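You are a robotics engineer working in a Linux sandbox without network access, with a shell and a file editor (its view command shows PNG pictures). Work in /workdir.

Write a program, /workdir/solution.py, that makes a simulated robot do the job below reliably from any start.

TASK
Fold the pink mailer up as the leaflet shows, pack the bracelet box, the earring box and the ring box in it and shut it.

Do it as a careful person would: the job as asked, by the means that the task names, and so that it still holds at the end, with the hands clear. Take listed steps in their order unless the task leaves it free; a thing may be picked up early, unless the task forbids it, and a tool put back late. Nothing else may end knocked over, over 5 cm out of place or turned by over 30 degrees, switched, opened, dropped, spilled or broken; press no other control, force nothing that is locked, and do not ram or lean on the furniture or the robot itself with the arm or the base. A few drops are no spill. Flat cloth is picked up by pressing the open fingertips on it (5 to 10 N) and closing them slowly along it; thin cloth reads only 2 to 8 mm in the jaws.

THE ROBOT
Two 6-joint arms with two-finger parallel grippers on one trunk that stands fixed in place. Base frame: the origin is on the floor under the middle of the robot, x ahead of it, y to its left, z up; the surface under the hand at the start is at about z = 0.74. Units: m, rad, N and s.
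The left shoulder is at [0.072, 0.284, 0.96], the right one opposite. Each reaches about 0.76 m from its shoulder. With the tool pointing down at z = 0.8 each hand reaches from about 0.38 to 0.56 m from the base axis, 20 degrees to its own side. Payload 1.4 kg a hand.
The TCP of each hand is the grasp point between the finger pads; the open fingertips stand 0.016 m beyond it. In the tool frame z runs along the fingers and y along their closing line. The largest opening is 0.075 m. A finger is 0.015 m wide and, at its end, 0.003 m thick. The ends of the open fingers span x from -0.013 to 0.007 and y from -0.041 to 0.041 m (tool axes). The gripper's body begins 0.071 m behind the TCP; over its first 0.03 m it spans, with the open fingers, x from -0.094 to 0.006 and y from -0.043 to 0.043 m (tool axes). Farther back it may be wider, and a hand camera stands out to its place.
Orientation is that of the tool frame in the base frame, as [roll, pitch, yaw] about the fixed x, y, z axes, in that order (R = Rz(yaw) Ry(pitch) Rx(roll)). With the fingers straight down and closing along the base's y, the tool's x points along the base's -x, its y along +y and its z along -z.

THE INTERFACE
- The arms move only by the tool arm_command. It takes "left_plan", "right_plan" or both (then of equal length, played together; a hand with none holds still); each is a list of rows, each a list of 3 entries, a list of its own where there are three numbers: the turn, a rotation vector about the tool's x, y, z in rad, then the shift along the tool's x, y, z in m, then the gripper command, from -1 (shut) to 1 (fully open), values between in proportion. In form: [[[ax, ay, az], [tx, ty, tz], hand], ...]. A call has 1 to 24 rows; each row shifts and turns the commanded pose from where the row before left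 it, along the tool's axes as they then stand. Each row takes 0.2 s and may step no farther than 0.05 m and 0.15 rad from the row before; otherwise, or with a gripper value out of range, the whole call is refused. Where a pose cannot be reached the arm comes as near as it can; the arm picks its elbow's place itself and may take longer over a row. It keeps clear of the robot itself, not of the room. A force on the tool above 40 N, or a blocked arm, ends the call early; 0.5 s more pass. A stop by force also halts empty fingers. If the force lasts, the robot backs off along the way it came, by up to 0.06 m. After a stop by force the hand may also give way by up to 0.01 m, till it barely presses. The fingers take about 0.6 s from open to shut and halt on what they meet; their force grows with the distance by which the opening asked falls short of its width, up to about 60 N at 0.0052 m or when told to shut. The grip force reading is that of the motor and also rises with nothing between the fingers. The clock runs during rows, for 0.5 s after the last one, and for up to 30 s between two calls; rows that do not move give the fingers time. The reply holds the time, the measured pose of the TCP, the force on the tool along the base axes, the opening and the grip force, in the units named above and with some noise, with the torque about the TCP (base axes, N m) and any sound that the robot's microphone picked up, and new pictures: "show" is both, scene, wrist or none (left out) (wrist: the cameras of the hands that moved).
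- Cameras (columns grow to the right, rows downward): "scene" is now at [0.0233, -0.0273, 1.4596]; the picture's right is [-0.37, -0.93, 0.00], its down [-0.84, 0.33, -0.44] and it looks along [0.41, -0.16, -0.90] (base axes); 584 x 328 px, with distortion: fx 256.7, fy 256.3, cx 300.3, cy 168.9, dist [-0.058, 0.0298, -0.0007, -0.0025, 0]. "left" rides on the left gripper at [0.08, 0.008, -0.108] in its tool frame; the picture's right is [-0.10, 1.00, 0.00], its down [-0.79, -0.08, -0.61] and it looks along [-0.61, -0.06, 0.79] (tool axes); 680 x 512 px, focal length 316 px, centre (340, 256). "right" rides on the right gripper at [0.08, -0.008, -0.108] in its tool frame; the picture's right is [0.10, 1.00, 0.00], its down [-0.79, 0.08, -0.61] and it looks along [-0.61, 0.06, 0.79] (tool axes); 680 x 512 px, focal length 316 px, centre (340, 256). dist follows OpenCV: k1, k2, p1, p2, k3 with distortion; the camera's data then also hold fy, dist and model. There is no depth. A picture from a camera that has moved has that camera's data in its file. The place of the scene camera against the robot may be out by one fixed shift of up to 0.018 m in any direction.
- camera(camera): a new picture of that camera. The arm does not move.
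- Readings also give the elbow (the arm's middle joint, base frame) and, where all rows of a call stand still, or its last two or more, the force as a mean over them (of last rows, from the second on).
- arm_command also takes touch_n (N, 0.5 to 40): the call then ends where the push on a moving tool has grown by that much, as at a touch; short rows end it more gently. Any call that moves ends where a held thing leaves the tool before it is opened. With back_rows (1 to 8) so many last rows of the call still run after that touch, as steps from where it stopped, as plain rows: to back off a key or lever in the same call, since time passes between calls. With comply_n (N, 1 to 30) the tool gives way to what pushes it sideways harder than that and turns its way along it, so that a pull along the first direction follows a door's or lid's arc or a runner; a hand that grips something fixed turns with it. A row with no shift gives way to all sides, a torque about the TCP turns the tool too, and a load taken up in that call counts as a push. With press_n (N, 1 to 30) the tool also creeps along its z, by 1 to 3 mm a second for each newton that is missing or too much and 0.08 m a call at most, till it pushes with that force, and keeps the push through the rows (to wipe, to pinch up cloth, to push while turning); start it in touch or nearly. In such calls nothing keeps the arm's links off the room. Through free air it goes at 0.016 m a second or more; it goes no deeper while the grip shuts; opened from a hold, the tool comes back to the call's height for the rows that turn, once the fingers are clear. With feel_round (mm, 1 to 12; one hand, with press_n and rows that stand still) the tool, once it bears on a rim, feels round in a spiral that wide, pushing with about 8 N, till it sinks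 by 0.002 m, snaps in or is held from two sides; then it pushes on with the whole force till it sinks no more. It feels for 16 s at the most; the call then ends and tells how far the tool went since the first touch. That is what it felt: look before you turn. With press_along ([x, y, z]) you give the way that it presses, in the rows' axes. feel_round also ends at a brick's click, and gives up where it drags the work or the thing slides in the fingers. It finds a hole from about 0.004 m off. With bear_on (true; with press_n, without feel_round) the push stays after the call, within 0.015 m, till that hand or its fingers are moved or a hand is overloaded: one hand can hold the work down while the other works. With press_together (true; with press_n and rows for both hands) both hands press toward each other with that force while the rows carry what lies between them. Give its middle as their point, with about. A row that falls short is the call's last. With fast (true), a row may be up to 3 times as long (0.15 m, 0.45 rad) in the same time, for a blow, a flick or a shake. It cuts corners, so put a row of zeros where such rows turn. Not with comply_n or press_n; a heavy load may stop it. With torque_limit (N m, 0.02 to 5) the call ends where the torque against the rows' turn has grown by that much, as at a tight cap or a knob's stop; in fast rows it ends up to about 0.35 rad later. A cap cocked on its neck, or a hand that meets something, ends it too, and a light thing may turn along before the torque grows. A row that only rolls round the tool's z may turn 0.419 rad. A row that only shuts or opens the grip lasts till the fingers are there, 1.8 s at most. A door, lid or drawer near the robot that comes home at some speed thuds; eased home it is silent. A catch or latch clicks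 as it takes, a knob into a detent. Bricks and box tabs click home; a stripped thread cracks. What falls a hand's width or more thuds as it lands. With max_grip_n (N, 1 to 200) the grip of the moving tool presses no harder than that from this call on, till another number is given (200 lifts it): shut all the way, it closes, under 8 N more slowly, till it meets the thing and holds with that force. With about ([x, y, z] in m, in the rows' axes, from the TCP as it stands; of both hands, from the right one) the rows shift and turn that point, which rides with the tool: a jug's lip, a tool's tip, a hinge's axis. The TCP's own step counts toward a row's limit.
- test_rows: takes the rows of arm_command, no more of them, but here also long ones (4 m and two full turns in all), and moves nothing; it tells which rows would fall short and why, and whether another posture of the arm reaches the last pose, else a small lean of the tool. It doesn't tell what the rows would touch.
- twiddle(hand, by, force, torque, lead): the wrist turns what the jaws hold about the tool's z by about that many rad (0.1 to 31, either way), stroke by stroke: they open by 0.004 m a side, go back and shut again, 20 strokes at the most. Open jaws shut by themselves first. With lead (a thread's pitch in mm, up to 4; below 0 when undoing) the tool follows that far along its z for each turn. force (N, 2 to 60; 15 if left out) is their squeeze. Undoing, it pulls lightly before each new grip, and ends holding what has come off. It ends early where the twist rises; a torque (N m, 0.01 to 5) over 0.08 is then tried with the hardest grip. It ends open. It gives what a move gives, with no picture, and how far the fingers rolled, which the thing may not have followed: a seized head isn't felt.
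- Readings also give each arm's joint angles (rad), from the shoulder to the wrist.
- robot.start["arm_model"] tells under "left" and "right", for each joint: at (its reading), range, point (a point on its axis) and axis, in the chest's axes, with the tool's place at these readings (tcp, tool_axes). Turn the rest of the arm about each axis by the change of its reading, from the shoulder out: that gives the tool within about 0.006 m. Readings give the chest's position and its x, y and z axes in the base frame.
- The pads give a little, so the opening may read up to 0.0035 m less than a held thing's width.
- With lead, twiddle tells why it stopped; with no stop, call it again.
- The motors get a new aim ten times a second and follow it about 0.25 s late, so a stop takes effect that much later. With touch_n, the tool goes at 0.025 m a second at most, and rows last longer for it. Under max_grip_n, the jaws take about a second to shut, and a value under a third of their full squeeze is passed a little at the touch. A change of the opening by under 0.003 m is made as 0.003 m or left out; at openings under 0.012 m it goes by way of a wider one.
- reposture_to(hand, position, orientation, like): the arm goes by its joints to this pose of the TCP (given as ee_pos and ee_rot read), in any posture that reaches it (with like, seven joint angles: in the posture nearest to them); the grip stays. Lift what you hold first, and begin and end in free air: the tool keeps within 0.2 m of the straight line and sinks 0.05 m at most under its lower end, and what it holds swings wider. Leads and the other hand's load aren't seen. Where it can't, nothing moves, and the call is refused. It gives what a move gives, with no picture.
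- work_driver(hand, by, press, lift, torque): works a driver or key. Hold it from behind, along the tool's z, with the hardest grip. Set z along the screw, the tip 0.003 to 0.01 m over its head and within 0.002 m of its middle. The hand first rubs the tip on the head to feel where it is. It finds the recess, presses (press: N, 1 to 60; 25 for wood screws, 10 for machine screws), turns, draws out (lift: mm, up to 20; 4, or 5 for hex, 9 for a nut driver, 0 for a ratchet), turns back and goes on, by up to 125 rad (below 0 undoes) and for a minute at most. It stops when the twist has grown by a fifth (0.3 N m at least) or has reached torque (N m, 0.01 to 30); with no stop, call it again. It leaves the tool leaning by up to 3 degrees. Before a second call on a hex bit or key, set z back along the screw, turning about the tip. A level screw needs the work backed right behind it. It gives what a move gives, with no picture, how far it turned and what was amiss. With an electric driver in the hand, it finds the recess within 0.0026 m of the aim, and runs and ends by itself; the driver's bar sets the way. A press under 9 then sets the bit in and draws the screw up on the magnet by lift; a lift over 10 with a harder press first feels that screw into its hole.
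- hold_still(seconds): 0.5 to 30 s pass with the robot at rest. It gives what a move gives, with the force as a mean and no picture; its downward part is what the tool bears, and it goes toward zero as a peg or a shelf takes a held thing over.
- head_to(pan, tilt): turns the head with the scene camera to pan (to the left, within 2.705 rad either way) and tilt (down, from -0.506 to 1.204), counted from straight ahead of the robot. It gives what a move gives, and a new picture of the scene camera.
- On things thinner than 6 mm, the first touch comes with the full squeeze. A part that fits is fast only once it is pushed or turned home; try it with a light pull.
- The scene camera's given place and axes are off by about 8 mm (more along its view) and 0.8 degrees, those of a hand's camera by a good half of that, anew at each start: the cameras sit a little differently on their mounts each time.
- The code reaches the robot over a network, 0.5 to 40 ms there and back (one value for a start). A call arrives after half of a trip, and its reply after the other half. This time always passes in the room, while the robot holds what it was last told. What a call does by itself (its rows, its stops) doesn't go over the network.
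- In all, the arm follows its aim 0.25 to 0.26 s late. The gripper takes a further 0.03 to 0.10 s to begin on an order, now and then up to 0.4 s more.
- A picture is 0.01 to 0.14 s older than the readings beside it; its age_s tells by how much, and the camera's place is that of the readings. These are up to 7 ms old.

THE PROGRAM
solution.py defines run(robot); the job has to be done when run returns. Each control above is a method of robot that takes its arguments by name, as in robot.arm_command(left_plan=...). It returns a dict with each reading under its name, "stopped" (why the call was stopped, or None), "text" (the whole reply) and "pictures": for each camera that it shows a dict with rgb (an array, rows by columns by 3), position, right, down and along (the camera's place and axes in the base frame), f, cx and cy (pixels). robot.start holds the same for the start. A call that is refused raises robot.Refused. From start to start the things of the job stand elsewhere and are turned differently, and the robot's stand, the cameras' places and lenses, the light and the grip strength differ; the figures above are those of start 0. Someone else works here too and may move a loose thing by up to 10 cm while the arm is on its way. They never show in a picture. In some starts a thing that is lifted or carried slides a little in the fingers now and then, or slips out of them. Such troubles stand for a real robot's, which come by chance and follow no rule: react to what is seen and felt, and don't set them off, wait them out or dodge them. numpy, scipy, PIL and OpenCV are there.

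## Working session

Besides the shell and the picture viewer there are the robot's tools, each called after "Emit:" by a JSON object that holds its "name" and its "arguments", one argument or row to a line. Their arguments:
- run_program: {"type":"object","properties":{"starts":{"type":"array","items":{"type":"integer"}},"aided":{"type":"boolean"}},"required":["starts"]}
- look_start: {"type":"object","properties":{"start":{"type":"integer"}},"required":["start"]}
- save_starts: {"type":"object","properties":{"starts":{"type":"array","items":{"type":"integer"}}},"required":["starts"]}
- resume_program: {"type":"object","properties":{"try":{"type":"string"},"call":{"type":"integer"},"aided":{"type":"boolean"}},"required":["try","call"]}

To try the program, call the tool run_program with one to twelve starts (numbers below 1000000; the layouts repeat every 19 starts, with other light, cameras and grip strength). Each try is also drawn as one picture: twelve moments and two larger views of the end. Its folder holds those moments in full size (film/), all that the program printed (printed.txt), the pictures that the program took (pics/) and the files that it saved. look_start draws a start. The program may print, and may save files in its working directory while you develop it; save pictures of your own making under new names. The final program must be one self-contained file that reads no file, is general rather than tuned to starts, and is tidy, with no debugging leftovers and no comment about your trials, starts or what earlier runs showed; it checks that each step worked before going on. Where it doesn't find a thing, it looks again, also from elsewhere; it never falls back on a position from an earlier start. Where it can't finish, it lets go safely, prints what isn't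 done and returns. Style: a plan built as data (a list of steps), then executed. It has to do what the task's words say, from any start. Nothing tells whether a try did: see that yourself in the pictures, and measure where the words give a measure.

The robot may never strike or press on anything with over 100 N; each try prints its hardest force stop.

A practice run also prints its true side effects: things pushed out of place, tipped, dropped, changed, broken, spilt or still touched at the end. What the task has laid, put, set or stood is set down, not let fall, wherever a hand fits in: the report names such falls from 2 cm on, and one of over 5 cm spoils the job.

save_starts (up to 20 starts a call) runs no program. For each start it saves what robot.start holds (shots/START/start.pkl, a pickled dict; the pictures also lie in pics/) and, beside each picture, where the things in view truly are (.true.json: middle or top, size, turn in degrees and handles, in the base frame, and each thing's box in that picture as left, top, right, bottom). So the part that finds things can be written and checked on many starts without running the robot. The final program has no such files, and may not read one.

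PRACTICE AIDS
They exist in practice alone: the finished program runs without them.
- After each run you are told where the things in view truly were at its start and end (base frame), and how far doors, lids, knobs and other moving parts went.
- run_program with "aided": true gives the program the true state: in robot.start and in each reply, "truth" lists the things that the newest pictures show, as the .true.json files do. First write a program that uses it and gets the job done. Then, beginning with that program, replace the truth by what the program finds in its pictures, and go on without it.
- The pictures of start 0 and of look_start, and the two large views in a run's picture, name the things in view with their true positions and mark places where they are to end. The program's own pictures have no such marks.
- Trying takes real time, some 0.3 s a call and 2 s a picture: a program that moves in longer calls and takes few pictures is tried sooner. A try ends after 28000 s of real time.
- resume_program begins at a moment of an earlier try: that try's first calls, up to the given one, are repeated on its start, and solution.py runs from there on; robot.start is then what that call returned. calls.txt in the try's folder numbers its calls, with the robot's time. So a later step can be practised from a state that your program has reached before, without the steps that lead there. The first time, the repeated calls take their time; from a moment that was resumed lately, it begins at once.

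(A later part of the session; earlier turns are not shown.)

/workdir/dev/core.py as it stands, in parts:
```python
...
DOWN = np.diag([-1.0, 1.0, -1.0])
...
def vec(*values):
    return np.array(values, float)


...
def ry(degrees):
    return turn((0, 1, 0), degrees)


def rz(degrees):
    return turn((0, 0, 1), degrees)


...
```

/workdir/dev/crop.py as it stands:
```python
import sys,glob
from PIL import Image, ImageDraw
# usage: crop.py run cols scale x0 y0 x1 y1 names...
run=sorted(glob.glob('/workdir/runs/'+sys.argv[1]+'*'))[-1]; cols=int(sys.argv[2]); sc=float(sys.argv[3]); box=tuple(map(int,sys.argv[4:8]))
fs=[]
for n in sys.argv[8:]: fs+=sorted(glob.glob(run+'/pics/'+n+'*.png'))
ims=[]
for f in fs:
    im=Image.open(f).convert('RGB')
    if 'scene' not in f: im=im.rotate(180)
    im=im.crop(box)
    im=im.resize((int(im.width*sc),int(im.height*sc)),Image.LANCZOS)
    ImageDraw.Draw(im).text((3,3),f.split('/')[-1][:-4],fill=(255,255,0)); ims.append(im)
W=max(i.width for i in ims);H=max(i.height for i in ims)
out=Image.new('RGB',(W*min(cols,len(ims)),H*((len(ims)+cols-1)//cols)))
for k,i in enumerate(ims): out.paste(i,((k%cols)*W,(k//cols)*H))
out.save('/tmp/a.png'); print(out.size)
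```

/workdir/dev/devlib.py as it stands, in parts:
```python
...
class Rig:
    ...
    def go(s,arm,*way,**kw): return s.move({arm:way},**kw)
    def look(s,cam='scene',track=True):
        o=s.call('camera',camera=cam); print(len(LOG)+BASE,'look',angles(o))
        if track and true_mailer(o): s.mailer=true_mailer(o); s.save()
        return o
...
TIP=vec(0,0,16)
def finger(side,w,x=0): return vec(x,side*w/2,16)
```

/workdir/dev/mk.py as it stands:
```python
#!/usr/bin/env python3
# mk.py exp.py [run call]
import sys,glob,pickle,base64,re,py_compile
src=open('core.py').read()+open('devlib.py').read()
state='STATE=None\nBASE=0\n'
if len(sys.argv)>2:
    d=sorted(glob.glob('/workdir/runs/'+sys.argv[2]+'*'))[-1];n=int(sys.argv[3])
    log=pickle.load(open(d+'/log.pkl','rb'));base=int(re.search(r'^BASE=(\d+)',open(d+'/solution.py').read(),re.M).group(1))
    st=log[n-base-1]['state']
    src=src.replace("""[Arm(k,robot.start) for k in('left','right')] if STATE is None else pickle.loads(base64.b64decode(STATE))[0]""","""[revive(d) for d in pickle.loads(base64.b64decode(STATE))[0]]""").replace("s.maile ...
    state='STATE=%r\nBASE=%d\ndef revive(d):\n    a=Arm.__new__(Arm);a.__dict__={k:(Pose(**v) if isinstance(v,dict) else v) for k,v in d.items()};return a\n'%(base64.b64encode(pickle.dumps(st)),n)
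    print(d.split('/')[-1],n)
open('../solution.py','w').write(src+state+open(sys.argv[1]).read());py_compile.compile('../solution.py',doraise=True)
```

Emit:
{"name": "run_program", "arguments": {
  "starts": [13],
  "aided": true
}}

```text
start 13: the program ran to its end; ended at 57 s after 26 calls; force stops 0; side effects: order box is still touched; picture: runs/009_start13/film.png
truly, at the start (base frame, m): pink mailer middle [0.421, 0.005, 0.741], turned -97.0 degrees; bracelet box middle [0.419, -0.299, 0.749], turned 132.0 degrees; pink mailer inside top [0.425, 0.005, 0.743], turned -97.0 degrees; earring box middle [0.318, -0.262, 0.749], turned -94.0 degrees; ring box middle [0.395, 0.36, 0.75], turned -80.0 degrees; pink mailer left front ear middle [0.35, 0.129, 0.741], turned to -0.0 degrees (shut 90.0, open 0.0); pink mailer right wall top middle [0.403, -0.152, 0.741], turned to 0.0 degrees (shut 90.0, open 0.0); pink mailer right inner wall middle [0.399, -0.185, 0.741], turned to 0.0 degrees (shut 90.0, open 0.0); pink mailer right outer wall middle [0.407, -0.118, 0.741], turned to -0.0 degrees (shut 90.0, open 0.0); pink mailer right front ear middle [0.323, -0.099, 0.741], turned to -0.0 degrees (shut 90.0, open 0.0); pink mailer front wall middle [0.335, 0.015, 0.741], turned to 0.0 degrees (shut 90.0, open 0.0); pink mailer left outer wall middle [0.436, 0.128, 0.741], turned to -0.0 degrees (shut 90.0, open 0.0); pink mailer left wall top middle [0.44, 0.162, 0.741], turned to 0.0 degrees (shut 90.0, open 0.0); pink mailer right back ear middle [0.493, -0.119, 0.741], turned to 0.0 degrees (shut 90.0, open 0.0); pink mailer left inner wall middle [0.444, 0.195, 0.741], turned to 0.0 degrees (shut 90.0, open 0.0); pink mailer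 left back ear middle [0.52, 0.109, 0.741], turned to 0.0 degrees (shut 90.0, open 0.0)
truly, at the end (base frame, m): pink mailer middle [0.421, 0.003, 0.741], turned -97.0 degrees; bracelet box middle [0.419, -0.299, 0.749], turned 132.0 degrees; pink mailer inside top [0.425, 0.002, 0.743], turned -97.0 degrees; earring box middle [0.318, -0.262, 0.749], turned -94.0 degrees; ring box middle [0.395, 0.36, 0.75], turned -80.0 degrees; pink mailer front wall middle [0.335, 0.013, 0.742], turned to 0.1 degrees (shut 90.0, open 0.0); pink mailer left outer wall middle [0.436, 0.126, 0.741], turned to 0.0 degrees (shut 90.0, open 0.0); pink mailer left back ear middle [0.52, 0.107, 0.742], turned to 0.0 degrees (shut 90.0, open 0.0); pink mailer back wall middle [0.508, -0.008, 0.741], turned to 0.0 degrees (shut 90.0, open 0.0); pink mailer left wall top middle [0.44, 0.159, 0.742], turned to -0.0 degrees (shut 90.0, open 0.0); pink mailer right front ear middle [0.323, -0.102, 0.742], turned to -0.0 degrees (shut 90.0, open 0.0); pink mailer left front ear middle [0.35, 0.127, 0.742], turned to 0.0 degrees (shut 90.0, open 0.0); pink mailer left inner wall middle [0.444, 0.192, 0.742], turned to -0.0 degrees (shut 90.0, open 0.0); pink mailer left lid wing middle [0.605, 0.086, 0.742], turned to 0.0 degrees (shut 90.0, open 0.0); pink mailer lid middle [0.593, -0.017, 0.742], turned to -0.0 degrees (shut 90.0, open 0.0); pink mailer right outer wall middle [0.407, -0.121, 0.742], turned to 0.0 degrees (shut 90.0, open 0.0)
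truly, parts that move: pink mailer left front ear turns from 90 (shut) to 0 (open) degrees: -0 at the start, -0 to -0 on the way, 0 at the end; pink mailer right wall top turns from 90 (shut) to 0 (open) degrees: 0 at the start, 0 to 0 on the way, 0 at the end; pink mailer right inner wall turns from 90 (shut) to 0 (open) degrees: 0 at the start, 0 to 0 on the way, 0 at the end; pink mailer right outer wall turns from 90 (shut) to 0 (open) degrees: -0 at the start, -0 to -0 on the way, 0 at the end; pink mailer right front ear turns from 90 (shut) to 0 (open) degrees: -0 at the start, -0 to -0 on the way, -0 at the end; pink mailer front wall turns from 90 (shut) to 0 (open) degrees: 0 at the start, 0 to 0.1 on the way, 0.1 at the end; pink mailer left outer wall turns from 90 (shut) to 0 (open) degrees: -0 at the start, -0 to -0 on the way, 0 at the end; pink mailer left wall top turns from 90 (shut) to 0 (open) degrees: 0 at the start, 0 to 0 on the way, -0 at the end
left cal 0.64 [ 0.8 -0.6 -0.2  2.9  3.2  2.3 13.6 -2.3 -3.6  5.9 -2.7  1.6  0.4 -0.1  0.1]
right cal 0.53 [-0.2 -0.4 -0.3  1.3 -0.   1.2  7.7 -0.4 -1.3 -0.9  4.9 -4.2  0.2  0.2 -0.4]
16 above l[31.2 51.1  8.4] e[1.2 1.1 0.4] F[-5  1  2] w0.0 r[-131.1  -31.6   59.2] e[-1.1 -1.6 -0.8] F[ 1  6 -2] w30.3  
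17 hold l[30.7 47.8  0.3] e[ 0.7 -2.2  8.3] F[-6  4  9] w0.0  
18 down r[-126.7  -29.9   10.9] e[-0.7  0.1  0.9] F[-1  0  3] w30.3  
19 down r[-127.   -29.8    8.5] e[-1.   0.2  2.5] F[-1 -5  7] w30.3  
20 down r[-126.9  -30.1    8.1] e[-0.9 -0.1  4.1] F[-3 -3 13] w30.3  
21 down r[-126.8  -30.3    8.1] e[-0.8 -0.3  6.1] F[-2  4 16] w30.3  
22 down r[-126.8  -30.3    7.8] e[-0.8 -0.3  6.8] F[-3 -1 19] w30.3  
23 down r[-126.9  -30.4    7.7] e[-0.9 -0.4  7.7] F[-4 -3 20] w30.3  
24 down r[-127.2  -30.7    7.6] e[-1.2 -0.7  8.6] F[-5 -2 22] w30.3  
25 down r[-127.1  -30.8    7.3] e[-1.1 -0.8  9.3] F[-5 -1 26] w30.3  
26 look  M421,3,741 -7 t0
```

```bash
cd /workdir/dev; cat > e4.py <<'E'
def arc(h,r,a,y,out):  # hinge x, radius, fold angle, lateral, direction
    return vec(h+out*r*np.cos(np.radians(a)),y,1.5+r*np.sin(np.radians(a)))
def run(robot):
    g=Rig(robot);L,R=g.arms;g.look()
    f=finger(1,30)
    g.go(L,((30,50,-10),None,TIP,0))
    g.go(R,((-124,-30,10),None,f,30),((-124,-30,0),None,f,30),tag='down')
    g.go(R,((-112,-30,0),None,f,30),step=3,tag='push',show='wrist')
    g.go(R,((-112,-30,8),None,f,30),((-109,-30,18),None,f,30),step=3,tag='lift',show='wrist')
    g.go(R,*[(arc(-56.6,55,a,-30,-1),None,f,30) for a in(25,35,45)],step=5,tag='arc',show='wrist')
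    g.go(R,*[(arc(-56.6,52,a,-30,-1),None,f,75) for a in(45,55,65,75,85)],step=5,tag='arc',show='both')
    g.go(R,((-130,-30,50),None,f,75),tag='away',show='both')
E
./mk.py e4.py 009 17; ./dry.py 13
```

```text
009_start13 17
dry run lines 9
```

Emit:
{"name": "resume_program", "arguments": {
  "try": "009_start13",
  "call": 17,
  "aided": true
}}

```text
start 13: the program ran to its end; ended at 62 s after 8 calls; force stops 0; side effects: order box is still touched; picture: runs/010_start13/film.png
truly, at the start (base frame, m): pink mailer middle [0.421, 0.005, 0.741], turned -97.0 degrees; bracelet box middle [0.419, -0.299, 0.749], turned 132.0 degrees; pink mailer inside top [0.425, 0.005, 0.743], turned -97.0 degrees; earring box middle [0.318, -0.262, 0.749], turned -94.0 degrees; ring box middle [0.395, 0.36, 0.75], turned -80.0 degrees; pink mailer left front ear middle [0.35, 0.129, 0.741], turned to -0.0 degrees (shut 90.0, open 0.0); pink mailer right wall top middle [0.403, -0.152, 0.741], turned to 0.0 degrees (shut 90.0, open 0.0); pink mailer right inner wall middle [0.399, -0.185, 0.741], turned to 0.0 degrees (shut 90.0, open 0.0); pink mailer right outer wall middle [0.407, -0.118, 0.741], turned to -0.0 degrees (shut 90.0, open 0.0); pink mailer right front ear middle [0.323, -0.099, 0.741], turned to -0.0 degrees (shut 90.0, open 0.0); pink mailer front wall middle [0.335, 0.015, 0.741], turned to 0.0 degrees (shut 90.0, open 0.0); pink mailer left outer wall middle [0.436, 0.128, 0.741], turned to -0.0 degrees (shut 90.0, open 0.0); pink mailer left wall top middle [0.44, 0.162, 0.741], turned to 0.0 degrees (shut 90.0, open 0.0); pink mailer right back ear middle [0.493, -0.119, 0.741], turned to 0.0 degrees (shut 90.0, open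 0.0); pink mailer left inner wall middle [0.444, 0.195, 0.741], turned to 0.0 degrees (shut 90.0, open 0.0); pink mailer left back ear middle [0.52, 0.109, 0.741], turned to 0.0 degrees (shut 90.0, open 0.0)
truly, at the end (base frame, m): pink mailer middle [0.422, -0.001, 0.741], turned -97.0 degrees; bracelet box middle [0.419, -0.299, 0.749], turned 132.0 degrees; pink mailer inside top [0.425, -0.001, 0.743], turned -97.0 degrees; ring box middle [0.395, 0.36, 0.75], turned -80.0 degrees; pink mailer left outer wall middle [0.436, 0.122, 0.741], turned to 0.0 degrees (shut 90.0, open 0.0); pink mailer left back ear middle [0.52, 0.104, 0.742], turned to 0.0 degrees (shut 90.0, open 0.0); pink mailer front wall middle [0.335, 0.009, 0.742], turned to 0.1 degrees (shut 90.0, open 0.0); pink mailer back wall middle [0.508, -0.011, 0.741], turned to 0.0 degrees (shut 90.0, open 0.0); pink mailer left wall top middle [0.44, 0.156, 0.742], turned to -0.0 degrees (shut 90.0, open 0.0); pink mailer right front ear middle [0.323, -0.105, 0.742], turned to -0.0 degrees (shut 90.0, open 0.0); pink mailer left front ear middle [0.35, 0.123, 0.742], turned to 0.0 degrees (shut 90.0, open 0.0); pink mailer left inner wall middle [0.443, 0.189, 0.742], turned to -0.0 degrees (shut 90.0, open 0.0); pink mailer left lid wing middle [0.605, 0.083, 0.742], turned to 0.0 degrees (shut 90.0, open 0.0); pink mailer lid middle [0.593, -0.021, 0.742], turned to -0.0 degrees (shut 90.0, open 0.0); pink mailer right outer wall middle [0.407, -0.124, 0.742], turned to 0.1 degrees (shut 90.0, open 0.0); pink mailer right back ear middle [0.494, -0.125, 0.742], turned to 0.0 degrees (shut 90.0, open 0.0)
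truly, parts that move: pink mailer left front ear turns from 90 (shut) to 0 (open) degrees: -0 at the start, -0 to -0 on the way, 0 at the end; pink mailer right wall top turns from 90 (shut) to 0 (open) degrees: 0 at the start, 0 to 0 on the way, -0 at the end; pink mailer right inner wall turns from 90 (shut) to 0 (open) degrees: 0 at the start, 0 to 0 on the way, 0 at the end; pink mailer right outer wall turns from 90 (shut) to 0 (open) degrees: -0 at the start, -0 to 0.1 on the way, 0.1 at the end; pink mailer right front ear turns from 90 (shut) to 0 (open) degrees: -0 at the start, -0 to -0 on the way, -0 at the end; pink mailer front wall turns from 90 (shut) to 0 (open) degrees: 0 at the start, 0 to 0.1 on the way, 0.1 at the end; pink mailer left outer wall turns from 90 (shut) to 0 (open) degrees: -0 at the start, -0 to -0 on the way, 0 at the end; pink mailer left wall top turns from 90 (shut) to 0 (open) degrees: 0 at the start, 0 to 0 on the way, -0 at the end
18 look  M421,3,741 -7 t0
19  l[30.7 47.7 -0.4] e[ 0.7 -2.3  9.6] F[-4  5 12] w0.0  
20 down r[-124.2  -30.5    1.6] e[-0.2 -0.5  1.6] F[0 0 2] w30.3  
21 push r[-117.6  -32.3    0.9] e[-5.6 -2.3  0.9] F[-6 -5  6] w30.6  M422,0,741 -7 t0 
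22 lift r[-111.4  -29.6   14.9] e[-2.4  0.4 -3.1] F[ 0  1 -3] w30.3  M422,0,741 -7 t0 
23 arc r[-96.9 -29.5  38. ] e[-1.4  0.5 -2.4] F[ 2  5 -2] w30.3  M422,-1,741 -7 t0 
24 arc r[-61.1 -29.7  53.5] e[0.  0.3 0.2] F[-3 -6  1] w74.7  M422,-1,741 -7 t0 
25 away r[-130.8  -30.8   48.9] e[-0.8 -0.8 -1.1] F[ 3  5 -1] w74.7  M422,-1,741 -7 t0
```

```bash
cd /workdir/dev; ls ../runs/010*/pics/*.png | xargs -n1 basename | tr '\n' ' '; python3 crop.py 010 4 1.2 220 170 480 400 '*_right'
```

```text
027_scene.png 030_right.png 031_right.png 033_right.png 034_right.png 034_scene.png 035_right.png 035_scene.png (1248, 552)
```

View /tmp/a.png

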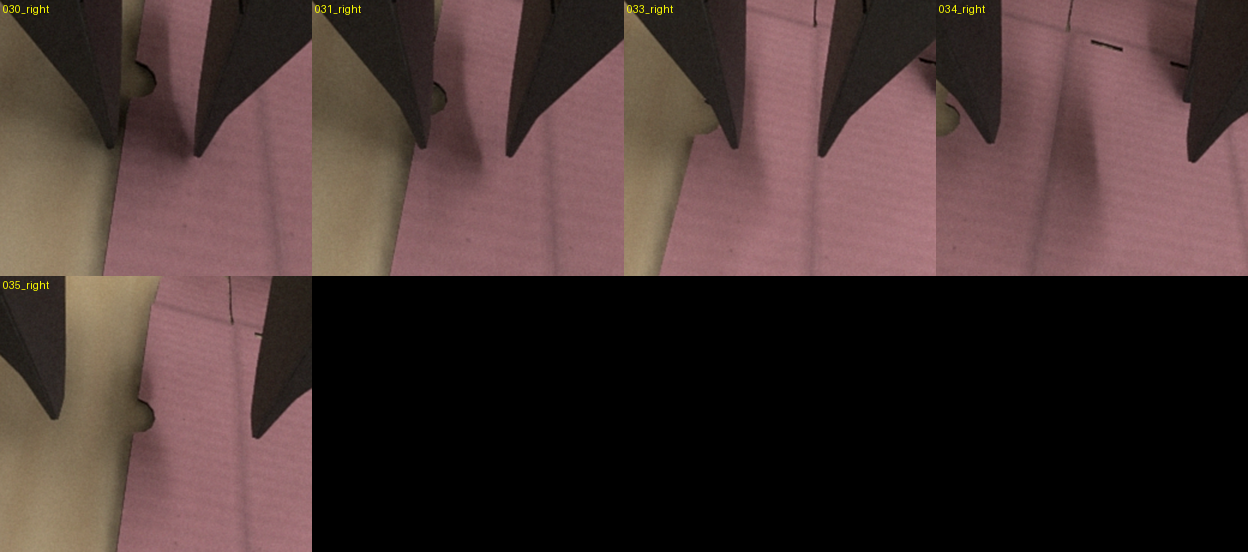

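```bash
cd /workdir/dev; cat > e4.py <<'E'
def arc(h,r,a,y,out):  # hinge x, radius, fold angle, lateral, direction
    return vec(h+out*r*np.cos(np.radians(a)),y,1.5+r*np.sin(np.radians(a)))
def run(robot):
    g=Rig(robot);L,R=g.arms;g.look()
    f=finger(1,70);RR=ry(-6)@rz(90)@DOWN
    g.go(L,((30,55,-10),None,TIP,0))
    g.go(R,((-122,-30,10),RR,f,70),((-122,-30,0),None,f,70),tag='down')
    g.go(R,((-107,-30,0),None,f,70),step=3,tag='push',show='wrist')
    g.go(R,((-107,-30,5),None,f,70),step=1,tag='lift',show='wrist')
    g.go(R,((-106,-30,18),None,f,70),step=2,tag='lift',show='wrist')
    g.go(R,*[(arc(-56.6,54,a,-30,-1),None,f,75) for a in(25,35,45)],step=5,tag='arc',show='wrist')
    g.go(R,*[(arc(-56.6,52,a,-30,-1),None,f,75) for a in(45,55,65,75,85)],step=5,tag='arc',show='both')
    g.go(R,((-130,-30,50),None,f,75),tag='away',show='both')
E
./mk.py e4.py 009 17; ./dry.py 13
```

```text
009_start13 17
dry run lines 10
```

Emit:
{"name": "resume_program", "arguments": {
  "try": "009_start13",
  "call": 17,
  "aided": true
}}

```text
start 13: the program ran to its end; ended at 64 s after 9 calls; force stops 0; side effects: order box is still touched; picture: runs/011_start13/film.png
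truly, at the start (base frame, m): pink mailer middle [0.421, 0.005, 0.741], turned -97.0 degrees; bracelet box middle [0.419, -0.299, 0.749], turned 132.0 degrees; pink mailer inside top [0.425, 0.005, 0.743], turned -97.0 degrees; earring box middle [0.318, -0.262, 0.749], turned -94.0 degrees; ring box middle [0.395, 0.36, 0.75], turned -80.0 degrees; pink mailer left front ear middle [0.35, 0.129, 0.741], turned to -0.0 degrees (shut 90.0, open 0.0); pink mailer right wall top middle [0.403, -0.152, 0.741], turned to 0.0 degrees (shut 90.0, open 0.0); pink mailer right inner wall middle [0.399, -0.185, 0.741], turned to 0.0 degrees (shut 90.0, open 0.0); pink mailer right outer wall middle [0.407, -0.118, 0.741], turned to -0.0 degrees (shut 90.0, open 0.0); pink mailer right front ear middle [0.323, -0.099, 0.741], turned to -0.0 degrees (shut 90.0, open 0.0); pink mailer front wall middle [0.335, 0.015, 0.741], turned to 0.0 degrees (shut 90.0, open 0.0); pink mailer left outer wall middle [0.436, 0.128, 0.741], turned to -0.0 degrees (shut 90.0, open 0.0); pink mailer left wall top middle [0.44, 0.162, 0.741], turned to 0.0 degrees (shut 90.0, open 0.0); pink mailer right back ear middle [0.493, -0.119, 0.741], turned to 0.0 degrees (shut 90.0, open 0.0); pink mailer left inner wall middle [0.444, 0.195, 0.741], turned to 0.0 degrees (shut 90.0, open 0.0); pink mailer left back ear middle [0.52, 0.109, 0.741], turned to 0.0 degrees (shut 90.0, open 0.0)
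truly, at the end (base frame, m): pink mailer middle [0.423, 0.001, 0.741], turned -96.0 degrees; bracelet box middle [0.419, -0.299, 0.749], turned 132.0 degrees; pink mailer inside top [0.427, 0.001, 0.743], turned -96.0 degrees; earring box middle [0.318, -0.262, 0.749], turned -94.0 degrees; ring box middle [0.395, 0.36, 0.75], turned -80.0 degrees; pink mailer left outer wall middle [0.435, 0.125, 0.741], turned to 0.0 degrees (shut 90.0, open 0.0); pink mailer front wall middle [0.337, 0.01, 0.742], turned to 1.3 degrees (shut 90.0, open 0.0); pink mailer left back ear middle [0.52, 0.107, 0.742], turned to 0.0 degrees (shut 90.0, open 0.0); pink mailer back wall middle [0.51, -0.007, 0.741], turned to 0.0 degrees (shut 90.0, open 0.0); pink mailer left wall top middle [0.439, 0.158, 0.742], turned to -0.0 degrees (shut 90.0, open 0.0); pink mailer right front ear middle [0.326, -0.104, 0.742], turned to -0.0 degrees (shut 90.0, open 0.0); pink mailer left front ear middle [0.349, 0.124, 0.742], turned to 0.0 degrees (shut 90.0, open 0.0); pink mailer left inner wall middle [0.442, 0.192, 0.742], turned to -0.0 degrees (shut 90.0, open 0.0); pink mailer left lid wing middle [0.606, 0.088, 0.742], turned to 0.0 degrees (shut 90.0, open 0.0); pink mailer right outer wall middle [0.41, -0.122, 0.742], turned to 0.0 degrees (shut 90.0, open 0.0); pink mailer lid middle [0.594, -0.016, 0.742], turned to -0.0 degrees (shut 90.0, open 0.0)
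truly, parts that move: pink mailer left front ear turns from 90 (shut) to 0 (open) degrees: -0 at the start, -0 to -0 on the way, 0 at the end; pink mailer right wall top turns from 90 (shut) to 0 (open) degrees: 0 at the start, 0 to 0 on the way, -0 at the end; pink mailer right inner wall turns from 90 (shut) to 0 (open) degrees: 0 at the start, 0 to 0 on the way, 0 at the end; pink mailer right outer wall turns from 90 (shut) to 0 (open) degrees: -0 at the start, -0 to -0 on the way, 0 at the end; pink mailer right front ear turns from 90 (shut) to 0 (open) degrees: -0 at the start, -0 to -0 on the way, -0 at the end; pink mailer front wall turns from 90 (shut) to 0 (open) degrees: 0 at the start, 0 to 1.3 on the way, 1.3 at the end; pink mailer left outer wall turns from 90 (shut) to 0 (open) degrees: -0 at the start, -0 to -0 on the way, 0 at the end; pink mailer left wall top turns from 90 (shut) to 0 (open) degrees: 0 at the start, 0 to 0 on the way, -0 at the end
18 look  M421,3,741 -7 t0
19  l[30.6 50.9 -0.3] e[ 0.6 -4.1  9.7] F[-5  3 11] w0.0  
20 down r[-121.2  -30.8    1.6] e[ 0.8 -0.8  1.6] F[-1 -2  2] w70.5  
21 push r[-114.   -31.2    0.3] e[-7.  -1.2  0.3] F[-6 -4  2] w70.5  M422,2,741 -6 t0 
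22 lift r[-113.5  -31.5    3.1] e[-6.5 -1.5 -1.9] F[ 1  3 -4] w70.5  M423,2,741 -6 t0 
23 lift r[-108.   -29.4   14.8] e[-2.   0.6 -3.2] F[ 0  2 -2] w70.5  M423,1,741 -6 t0 
24 arc r[-96.7 -29.9  36.9] e[-1.9  0.1 -2.8] F[ 0  0 -2] w75.0  M423,1,741 -6 t0 
25 arc r[-61.6 -29.3  53.5] e[-0.4  0.7  0.2] F[-3 -5  1] w75.0  M423,1,741 -6 t0 
26 away r[-131.2  -31.3   47.9] e[-1.2 -1.3 -2.1] F[ 3  6 -2] w75.0  M423,1,741 -6 t0
```

```bash
cd /workdir/dev; ls -la; cat core.py
```

```text
total 120
drwxr-xr-x 2 agent agent  4096 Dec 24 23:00 .
drwxr-xr-x 8 agent agent  4096 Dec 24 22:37 ..
-rw-r--r-- 1 agent agent   955 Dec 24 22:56 arm1.py
-rw-r--r-- 1 agent agent  1732 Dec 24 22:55 arm2.py
-rw-r--r-- 1 agent agent  1129 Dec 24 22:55 arm3.py
-rw-r--r-- 1 agent agent  1626 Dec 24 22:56 arm4.py
-rw-r--r-- 1 agent agent   898 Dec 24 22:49 ba.py
-rw-r--r-- 1 agent agent  3715 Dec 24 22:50 ba2.py
-rw-r--r-- 1 agent agent 12505 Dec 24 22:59 core.py
-rw-r--r-- 1 agent agent   830 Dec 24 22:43 crop.py
-rw-r--r-- 1 agent agent  6863 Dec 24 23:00 devlib.py
-rwxr-xr-x 1 agent agent  2183 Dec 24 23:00 dry.py
-rw-r--r-- 1 agent agent  1022 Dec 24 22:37 e1.py
-rw-r--r-- 1 agent agent   771 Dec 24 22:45 e2.py
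-rw-r--r-- 1 agent agent  3002 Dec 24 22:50 e3.py
-rw-r--r-- 1 agent agent   821 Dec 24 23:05 e4.py
-rw-r--r-- 1 agent agent  1193 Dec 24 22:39 geo1.py
-rw-r--r-- 1 agent agent  2381 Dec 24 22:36 kin.py
-rw-r--r-- 1 agent agent  3311 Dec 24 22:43 lib0.py
-rwxr-xr-x 1 agent agent  1101 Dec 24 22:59 mk.py
-rwxr-xr-x 1 agent agent   104 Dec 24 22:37 mk.sh
-rw-r--r-- 1 agent agent   808 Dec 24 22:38 mont.py
-rw-r--r-- 1 agent agent  1365 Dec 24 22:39 rect.py
-rw-r--r-- 1 agent agent  1486 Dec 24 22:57 tip1.py
-rw-r--r-- 1 agent agent  5472 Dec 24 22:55 vis0.py
import cv2
import numpy as np
from scipy.ndimage import map_coordinates
from scipy.optimize import least_squares
from scipy.spatial.transform import Rotation

TABLE = 740.0
CARD = 3.0
DOWN = np.diag([-1.0, 1.0, -1.0])
UP = np.array([0.0, 0.0, 1.0])
JOINTS = [0, 1, 3, 4, 5, 6]


class Trouble(Exception):
    """A step could not be finished."""


# ---------------------------------------------------------------- geometry

def vec(*values):
    return np.array(values, float)


def unit(v):
    return v / (np.linalg.norm(v, axis=-1, keepdims=True) + 1e-12)


def turn(axis, degrees):
    """Rotation matrix about a unit axis."""
    x, y, z = axis
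    k = np.array([[0, -z, y], [z, 0, -x], [-y, x, 0]], float)
    a = np.radians(degrees)
    return np.eye(3) + np.sin(a) * k + (1 - np.cos(a)) * k @ k


def rx(degrees):
    return turn((1, 0, 0), degrees)


def ry(degrees):
    return turn((0, 1, 0), degrees)


def rz(degrees):
    return turn((0, 0, 1), degrees)


def exp_rot(v):
    """Rotation matrix of a rotation vector in degrees."""
    size = np.linalg.norm(v)
    return turn(v / size, size) if size > 1e-9 else np.eye(3)


def log_rot(rot):
    """Rotation vector, in degrees, of a rotation matrix."""
    return np.degrees(Rotation.from_matrix(rot).as_rotvec())


class Pose:
    """A rigid frame: its origin and its axes."""

    def __init__(self, at, rot):
        self.at, self.rot = np.array(at, float), rot

    def __matmul__(self, other):
        if isinstance(other, Pose):
            return Pose(self.at + self.rot @ other.at, self.rot @ other.rot)
        return np.asarray(other, float) @ self.rot.T + self.at

    def inverse(self):
        return Pose(-self.rot.T @ self.at, self.rot.T)

    def shifted(self, by):
        return Pose(self.at + by, self.rot)

    def nudged(self, change):
        return Pose(self.at + change[:3], exp_rot(change[3:6]) @ self.rot)

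    def change_to(self, other):
        return np.r_[other.at - self.at, log_rot(other.rot @ self.rot.T)]


def on_table(x, y, yaw):
    return Pose((x, y, TABLE), rz(yaw))


# ---------------------------------------------------------------- pictures

class View:
    """One picture, with the camera's place and what the pixels look like."""

    def __init__(self, picture):
        axes = np.c_[picture['right'], picture['down'], picture['along']]
        self.given = Pose(1000 * np.array(picture['position']), Rotation.from_matrix(axes).as_matrix())
        self.pose = self.given
        self.focal = vec(picture['f'], picture.get('fy', picture['f']))
        self.centre = vec(picture['cx'], picture['cy']) - 0.5
        self.dist = np.array(picture.get('dist', np.zeros(5)), float)
        self.rgb = cv2.GaussianBlur(np.asarray(picture['rgb'], np.float32), (0, 0), 0.6)
        logs = np.log(self.rgb + 6)
        self.pink = logs[..., 0] + logs[..., 2] - 2 * logs[..., 1]
        self.light = self.rgb.mean(2)

    def project(self, points, pose=None):
        pose = pose or self.pose
        c = (points - pose.at) @ pose.rot
        x, y = (c[:, :2] / np.maximum(c[:, 2:], 1.0)).T
        k1, k2, p1, p2, k3 = self.dist
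        r = np.minimum(x * x + y * y, 3.0)
        s = 1 + k1 * r + k2 * r ** 2 + k3 * r ** 3
        return self.centre + self.focal * np.c_[x * s + 2 * p1 * x * y + p2 * (r + 2 * x * x),
                                                y * s + 2 * p2 * x * y + p1 * (r + 2 * y * y)]


def sample(image, pixels):
    return map_coordinates(image, [pixels[..., 1], pixels[..., 0]], order=1, cval=np.nan)


# ---------------------------------------------------------------- the flat blank

OUTLINE = [[(-116.8, 12), (-116.8, 89)], [(-114.4, 95), (-112.5, 117.3), (-98.9, 141.5), (-62, 141.5)],
           [(-57.6, 144), (-57.6, 154)], [(-53.7, 156), (-50.7, 218.5)], [(-49, 218.8), (-41, 218.8)],
           [(-17, 218.8), (17, 218.8)], [(41, 218.8), (49, 218.8)], [(50.7, 218.5), (53.7, 156)],
           [(57.6, 154), (57.6, 144)], [(62, 141.5), (98.9, 141.5), (112.7, 117.3), (114.4, 95)],
           [(122.2, 94.4), (129.3, 105.7), (140.4, 116.5), (153.6, 126.1), (165.8, 133.2), (201.6, 133.3), (219.7, 82.5)],
           [(230, 77), (261.3, 77), (270.6, 73.6), (277.1, 67.7), (281.1, 58.6), (281.1, 0)]]


def outline_points(step=4.0):
    points, normals = [], []
    for line in OUTLINE:
        for a, b in zip(np.array(line, float), np.array(line[1:], float)):
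            count = max(1, int(np.linalg.norm(b - a) / step))
            dx, dy = unit(b - a)
            for s in (np.arange(count) + 0.5) / count:
                x, y = a + s * (b - a)
                points += [(x, y, CARD), (x, -y, CARD)]
                normals += [(-dy, dx, 0), (-dy, -dx, 0)]
    return np.array(points), np.array(normals)


def pink_edges(view, pixels, normals, reach):
    """Where pink ends along each normal, within reach pixels: (found, offsets)."""
    steps = np.arange(-reach - 8, reach + 9)
    spots = pixels[:, None] + steps[None, :, None] * normals[:, None]
    pink, light = sample(view.pink, spots), sample(view.light, spots)
    middle = np.arange(8, 9 + 2 * reach)

    def mean(values, first, last):
        return sum(values[:, middle + j] for j in range(first, last + 1)) / (last - first + 1)

    inside = mean(pink, -4, -2)
    fall = mean(pink, -2, -1) - mean(pink, 1, 2)
    likely = (inside > 0.2) & (inside - mean(pink, 5, 8) > 0.25) & (mean(light, 5, 8) > 0.6 * mean(light, -4, -2))
    score = np.where(likely, fall, -1) - 0.002 * np.abs(steps[middle])
    best, rows = score.argmax(1), np.arange(len(pixels))
    found = (score[rows, best] > 0.08) & (best > 0) & (best < 2 * reach)
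    a, b, c = (fall[rows, np.clip(best, 1, 2 * reach - 1) + j] for j in (-1, 0, 1))
    return found, best - reach + np.clip(np.nan_to_num(0.5 * (a - c) / (a - 2 * b + c - 1e-9)), -0.7, 0.7)


def camera_from_blank(view, guess, reaches=(40, 30, 20, 12, 6, 4, 3, 3)):
    """The camera's pose in the flat blank's frame and how well it is known, or None."""
    points, outward = outline_points()
    pose = guess
    for reach in reaches:
        pixels = view.project(points, pose)
        along = view.project(points + np.cross(outward, UP), pose) - pixels
        normals = unit(np.c_[along[:, 1], -along[:, 0]])
        normals *= np.sign(((view.project(points + outward, pose) - pixels) * normals).sum(1))[:, None]
        found, offsets = pink_edges(view, pixels, normals, reach)
        if found.sum() < 40:
            return None
        seen, normals = (pixels + offsets[:, None] * normals)[found], normals[found]

        def misfit(change):
            gaps = ((view.project(points[found], pose.nudged(change)) - seen) * normals).sum(1)
            return np.r_[gaps, reach * change * np.repeat([0.02, 0.035], 3)]

        fit = least_squares(misfit, np.zeros(6), loss='cauchy', f_scale=max(0.5, reach / 5),
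                            x_scale=np.repeat([3, 0.6], 3), max_nfev=15)
        pose = pose.nudged(fit.x)
    if np.median(np.abs(fit.fun[:-6])) > 0.45:
        return None
    return pose, np.linalg.inv(fit.jac.T @ fit.jac)


def find_fingertips(view, expected):
    """The pixels of the two fingertips, which are dark and point up the picture."""
    tips = []
    for u, v in expected.astype(int) - 30:
        patch = cv2.resize(view.light[v:v + 60, u:u + 60], None, fx=4, fy=4, interpolation=cv2.INTER_CUBIC)
        level = np.percentile(patch, (3, 65)).mean()
        _, labels, stats, _ = cv2.connectedComponentsWithStats((patch < level).astype(np.uint8))
        rows, columns = np.nonzero(labels == 1 + stats[1:, 4].argmax())
        tips.append((u + (columns[rows < rows.min() + 10].mean() + 0.5) / 4 - 0.5, v + rows.min() / 4 - 0.5))
    return np.array(tips)


# ---------------------------------------------------------------- the arms

class Arm:
    """One arm: its kinematics, the errors of its readings, and the pose it was last told."""

    MASSES = vec(0, 1.2, 1.0, 0.45, 0.4, 0.7)
    SAG = vec(0, 0.04, 0.11, 0.53, 0.25, -0.6)
    SPREAD = vec(0.5, 0.7, 0.4, 4, 4, 4, 20, 20, 10, 4, 4, 5, 0.4, 0.4, 0.3)

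    def __init__(self, side, start):
        model = start['arm_model'][side]
        chest = Pose(1000 * np.array(start['chest position']), np.array(start['chest axes'], float).T)
        self.side, self.sign = side, 1 if side == 'left' else -1
        self.zero = np.degrees(model['at'])[JOINTS]
        self.limits = np.degrees(model['range'])[JOINTS]
        self.points = chest @ (1000 * np.array(model['point'])[JOINTS])
        self.axes = unit(np.array(model['axis'])[JOINTS] @ chest.rot.T)
        tool_axes = Rotation.from_matrix(np.array(model['tool_axes']).T).as_matrix()
        self.tool = chest @ Pose(1000 * np.array(model['tcp']), tool_axes)
        self.errors = np.zeros(15)
        self.take(start)
        self.told, self.opening = self.read, 75.0
        self.mount = self.read.inverse() @ View(start['pictures'][side]).given

    def take(self, reply):
        rot = Rotation.from_euler('xyz', reply[self.side + '_ee_rot']).as_matrix()
        self.read = Pose(1000 * np.array(reply[self.side + '_ee_pos']), rot)
        self.joints = np.degrees(reply[self.side + '_joint angles'])[JOINTS]
        self.width = 1000 * reply[self.side + '_width']
        self.force = np.array(reply[self.side + '_wrist_force'])

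    def chain(self, joints):
        """The tool's pose by the book, with each joint's point and axis."""
        frame, points, axes = Pose((0, 0, 0), np.eye(3)), [], []
        for point, axis, angle in zip(self.points, self.axes, joints - self.zero):
            points.append(frame @ point)
            axes.append(frame.rot @ axis)
            rot = turn(axis, angle)
            frame = frame @ Pose(point - rot @ point, rot)
        return frame @ self.tool, np.array(points), np.array(axes)

    def corrected(self, read, joints, errors=None):
        """Where the tool truly is when it reads so."""
        errors = self.errors if errors is None else errors
        book, points, axes = self.chain(joints)
        centres = np.r_[(points[:4] + points[1:5]) / 2, [points[5], book @ (-40, 0, -100)]]
        weights = np.cumsum(self.MASSES[::-1])[::-1]
        moments = np.cumsum((self.MASSES[:, None] * centres)[::-1], 0)[::-1] - weights[:, None] * points
        torques = -9.81e-3 * (moments[:, 1] * axes[:, 0] - moments[:, 0] * axes[:, 1])
        bent = self.chain(joints + errors[:6] + self.SAG * torques)[0]
        return Pose(read.at + bent.at - book.at + errors[6:9], bent.rot @ book.rot.T @ read.rot)

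    def camera(self, tool, errors=None):
        errors = self.errors if errors is None else errors
        return tool @ self.mount.nudged(errors[9:])

    @property
    def pose(self):
        return self.corrected(self.read, self.joints)

    def solve(self, goal, joints):
        """Joint readings that truly put the tool at goal, and the distance left."""
        for _ in range(40):
            book, points, axes = self.chain(joints)
            gap = self.corrected(book, joints).change_to(goal) * (1, 1, 1, 3, 3, 3)
            if np.linalg.norm(gap) < 0.05:
                break
            slope = np.r_[np.radians(np.cross(axes, book.at - points)).T, 3 * axes.T]
            step = slope.T @ np.linalg.solve(slope @ slope.T + 0.01 * np.eye(6), gap)
            joints = np.clip(joints + step * min(1, 20 / np.abs(step).max()), *self.limits.T)
        return joints, np.linalg.norm(gap)

    def calibrate(self, sights, blank):
        """Fit the reading errors to sights of the flat blank and of the fingertips."""
        def misfit(errors):
            gaps = [errors / self.SPREAD]
            for view, read, joints, width, seen, spread, tips in sights:
                tool = self.corrected(read, joints, errors)
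                gap = seen.change_to(blank.inverse() @ self.camera(tool, errors))
                gaps.append(np.linalg.solve(np.linalg.cholesky(spread + np.diag([0.8] * 3 + [0.03] * 3)), gap))
                gaps.append(1.5 * (view.project(fingertips(width), self.mount.nudged(errors[9:])) - tips).ravel())
            return np.concatenate(gaps)

        fit = least_squares(misfit, self.errors, loss='soft_l1', f_scale=2.0, x_scale=self.SPREAD, max_nfev=20)
        self.errors = fit.x
        return np.sqrt(np.mean(fit.fun ** 2))


def fingertips(width):
    """The corners of the two fingertips that the hand's camera sees, in the tool frame."""
    return np.array([(6.1, side * (width / 2 + 1.65), 15.5) for side in (1, -1)])
```

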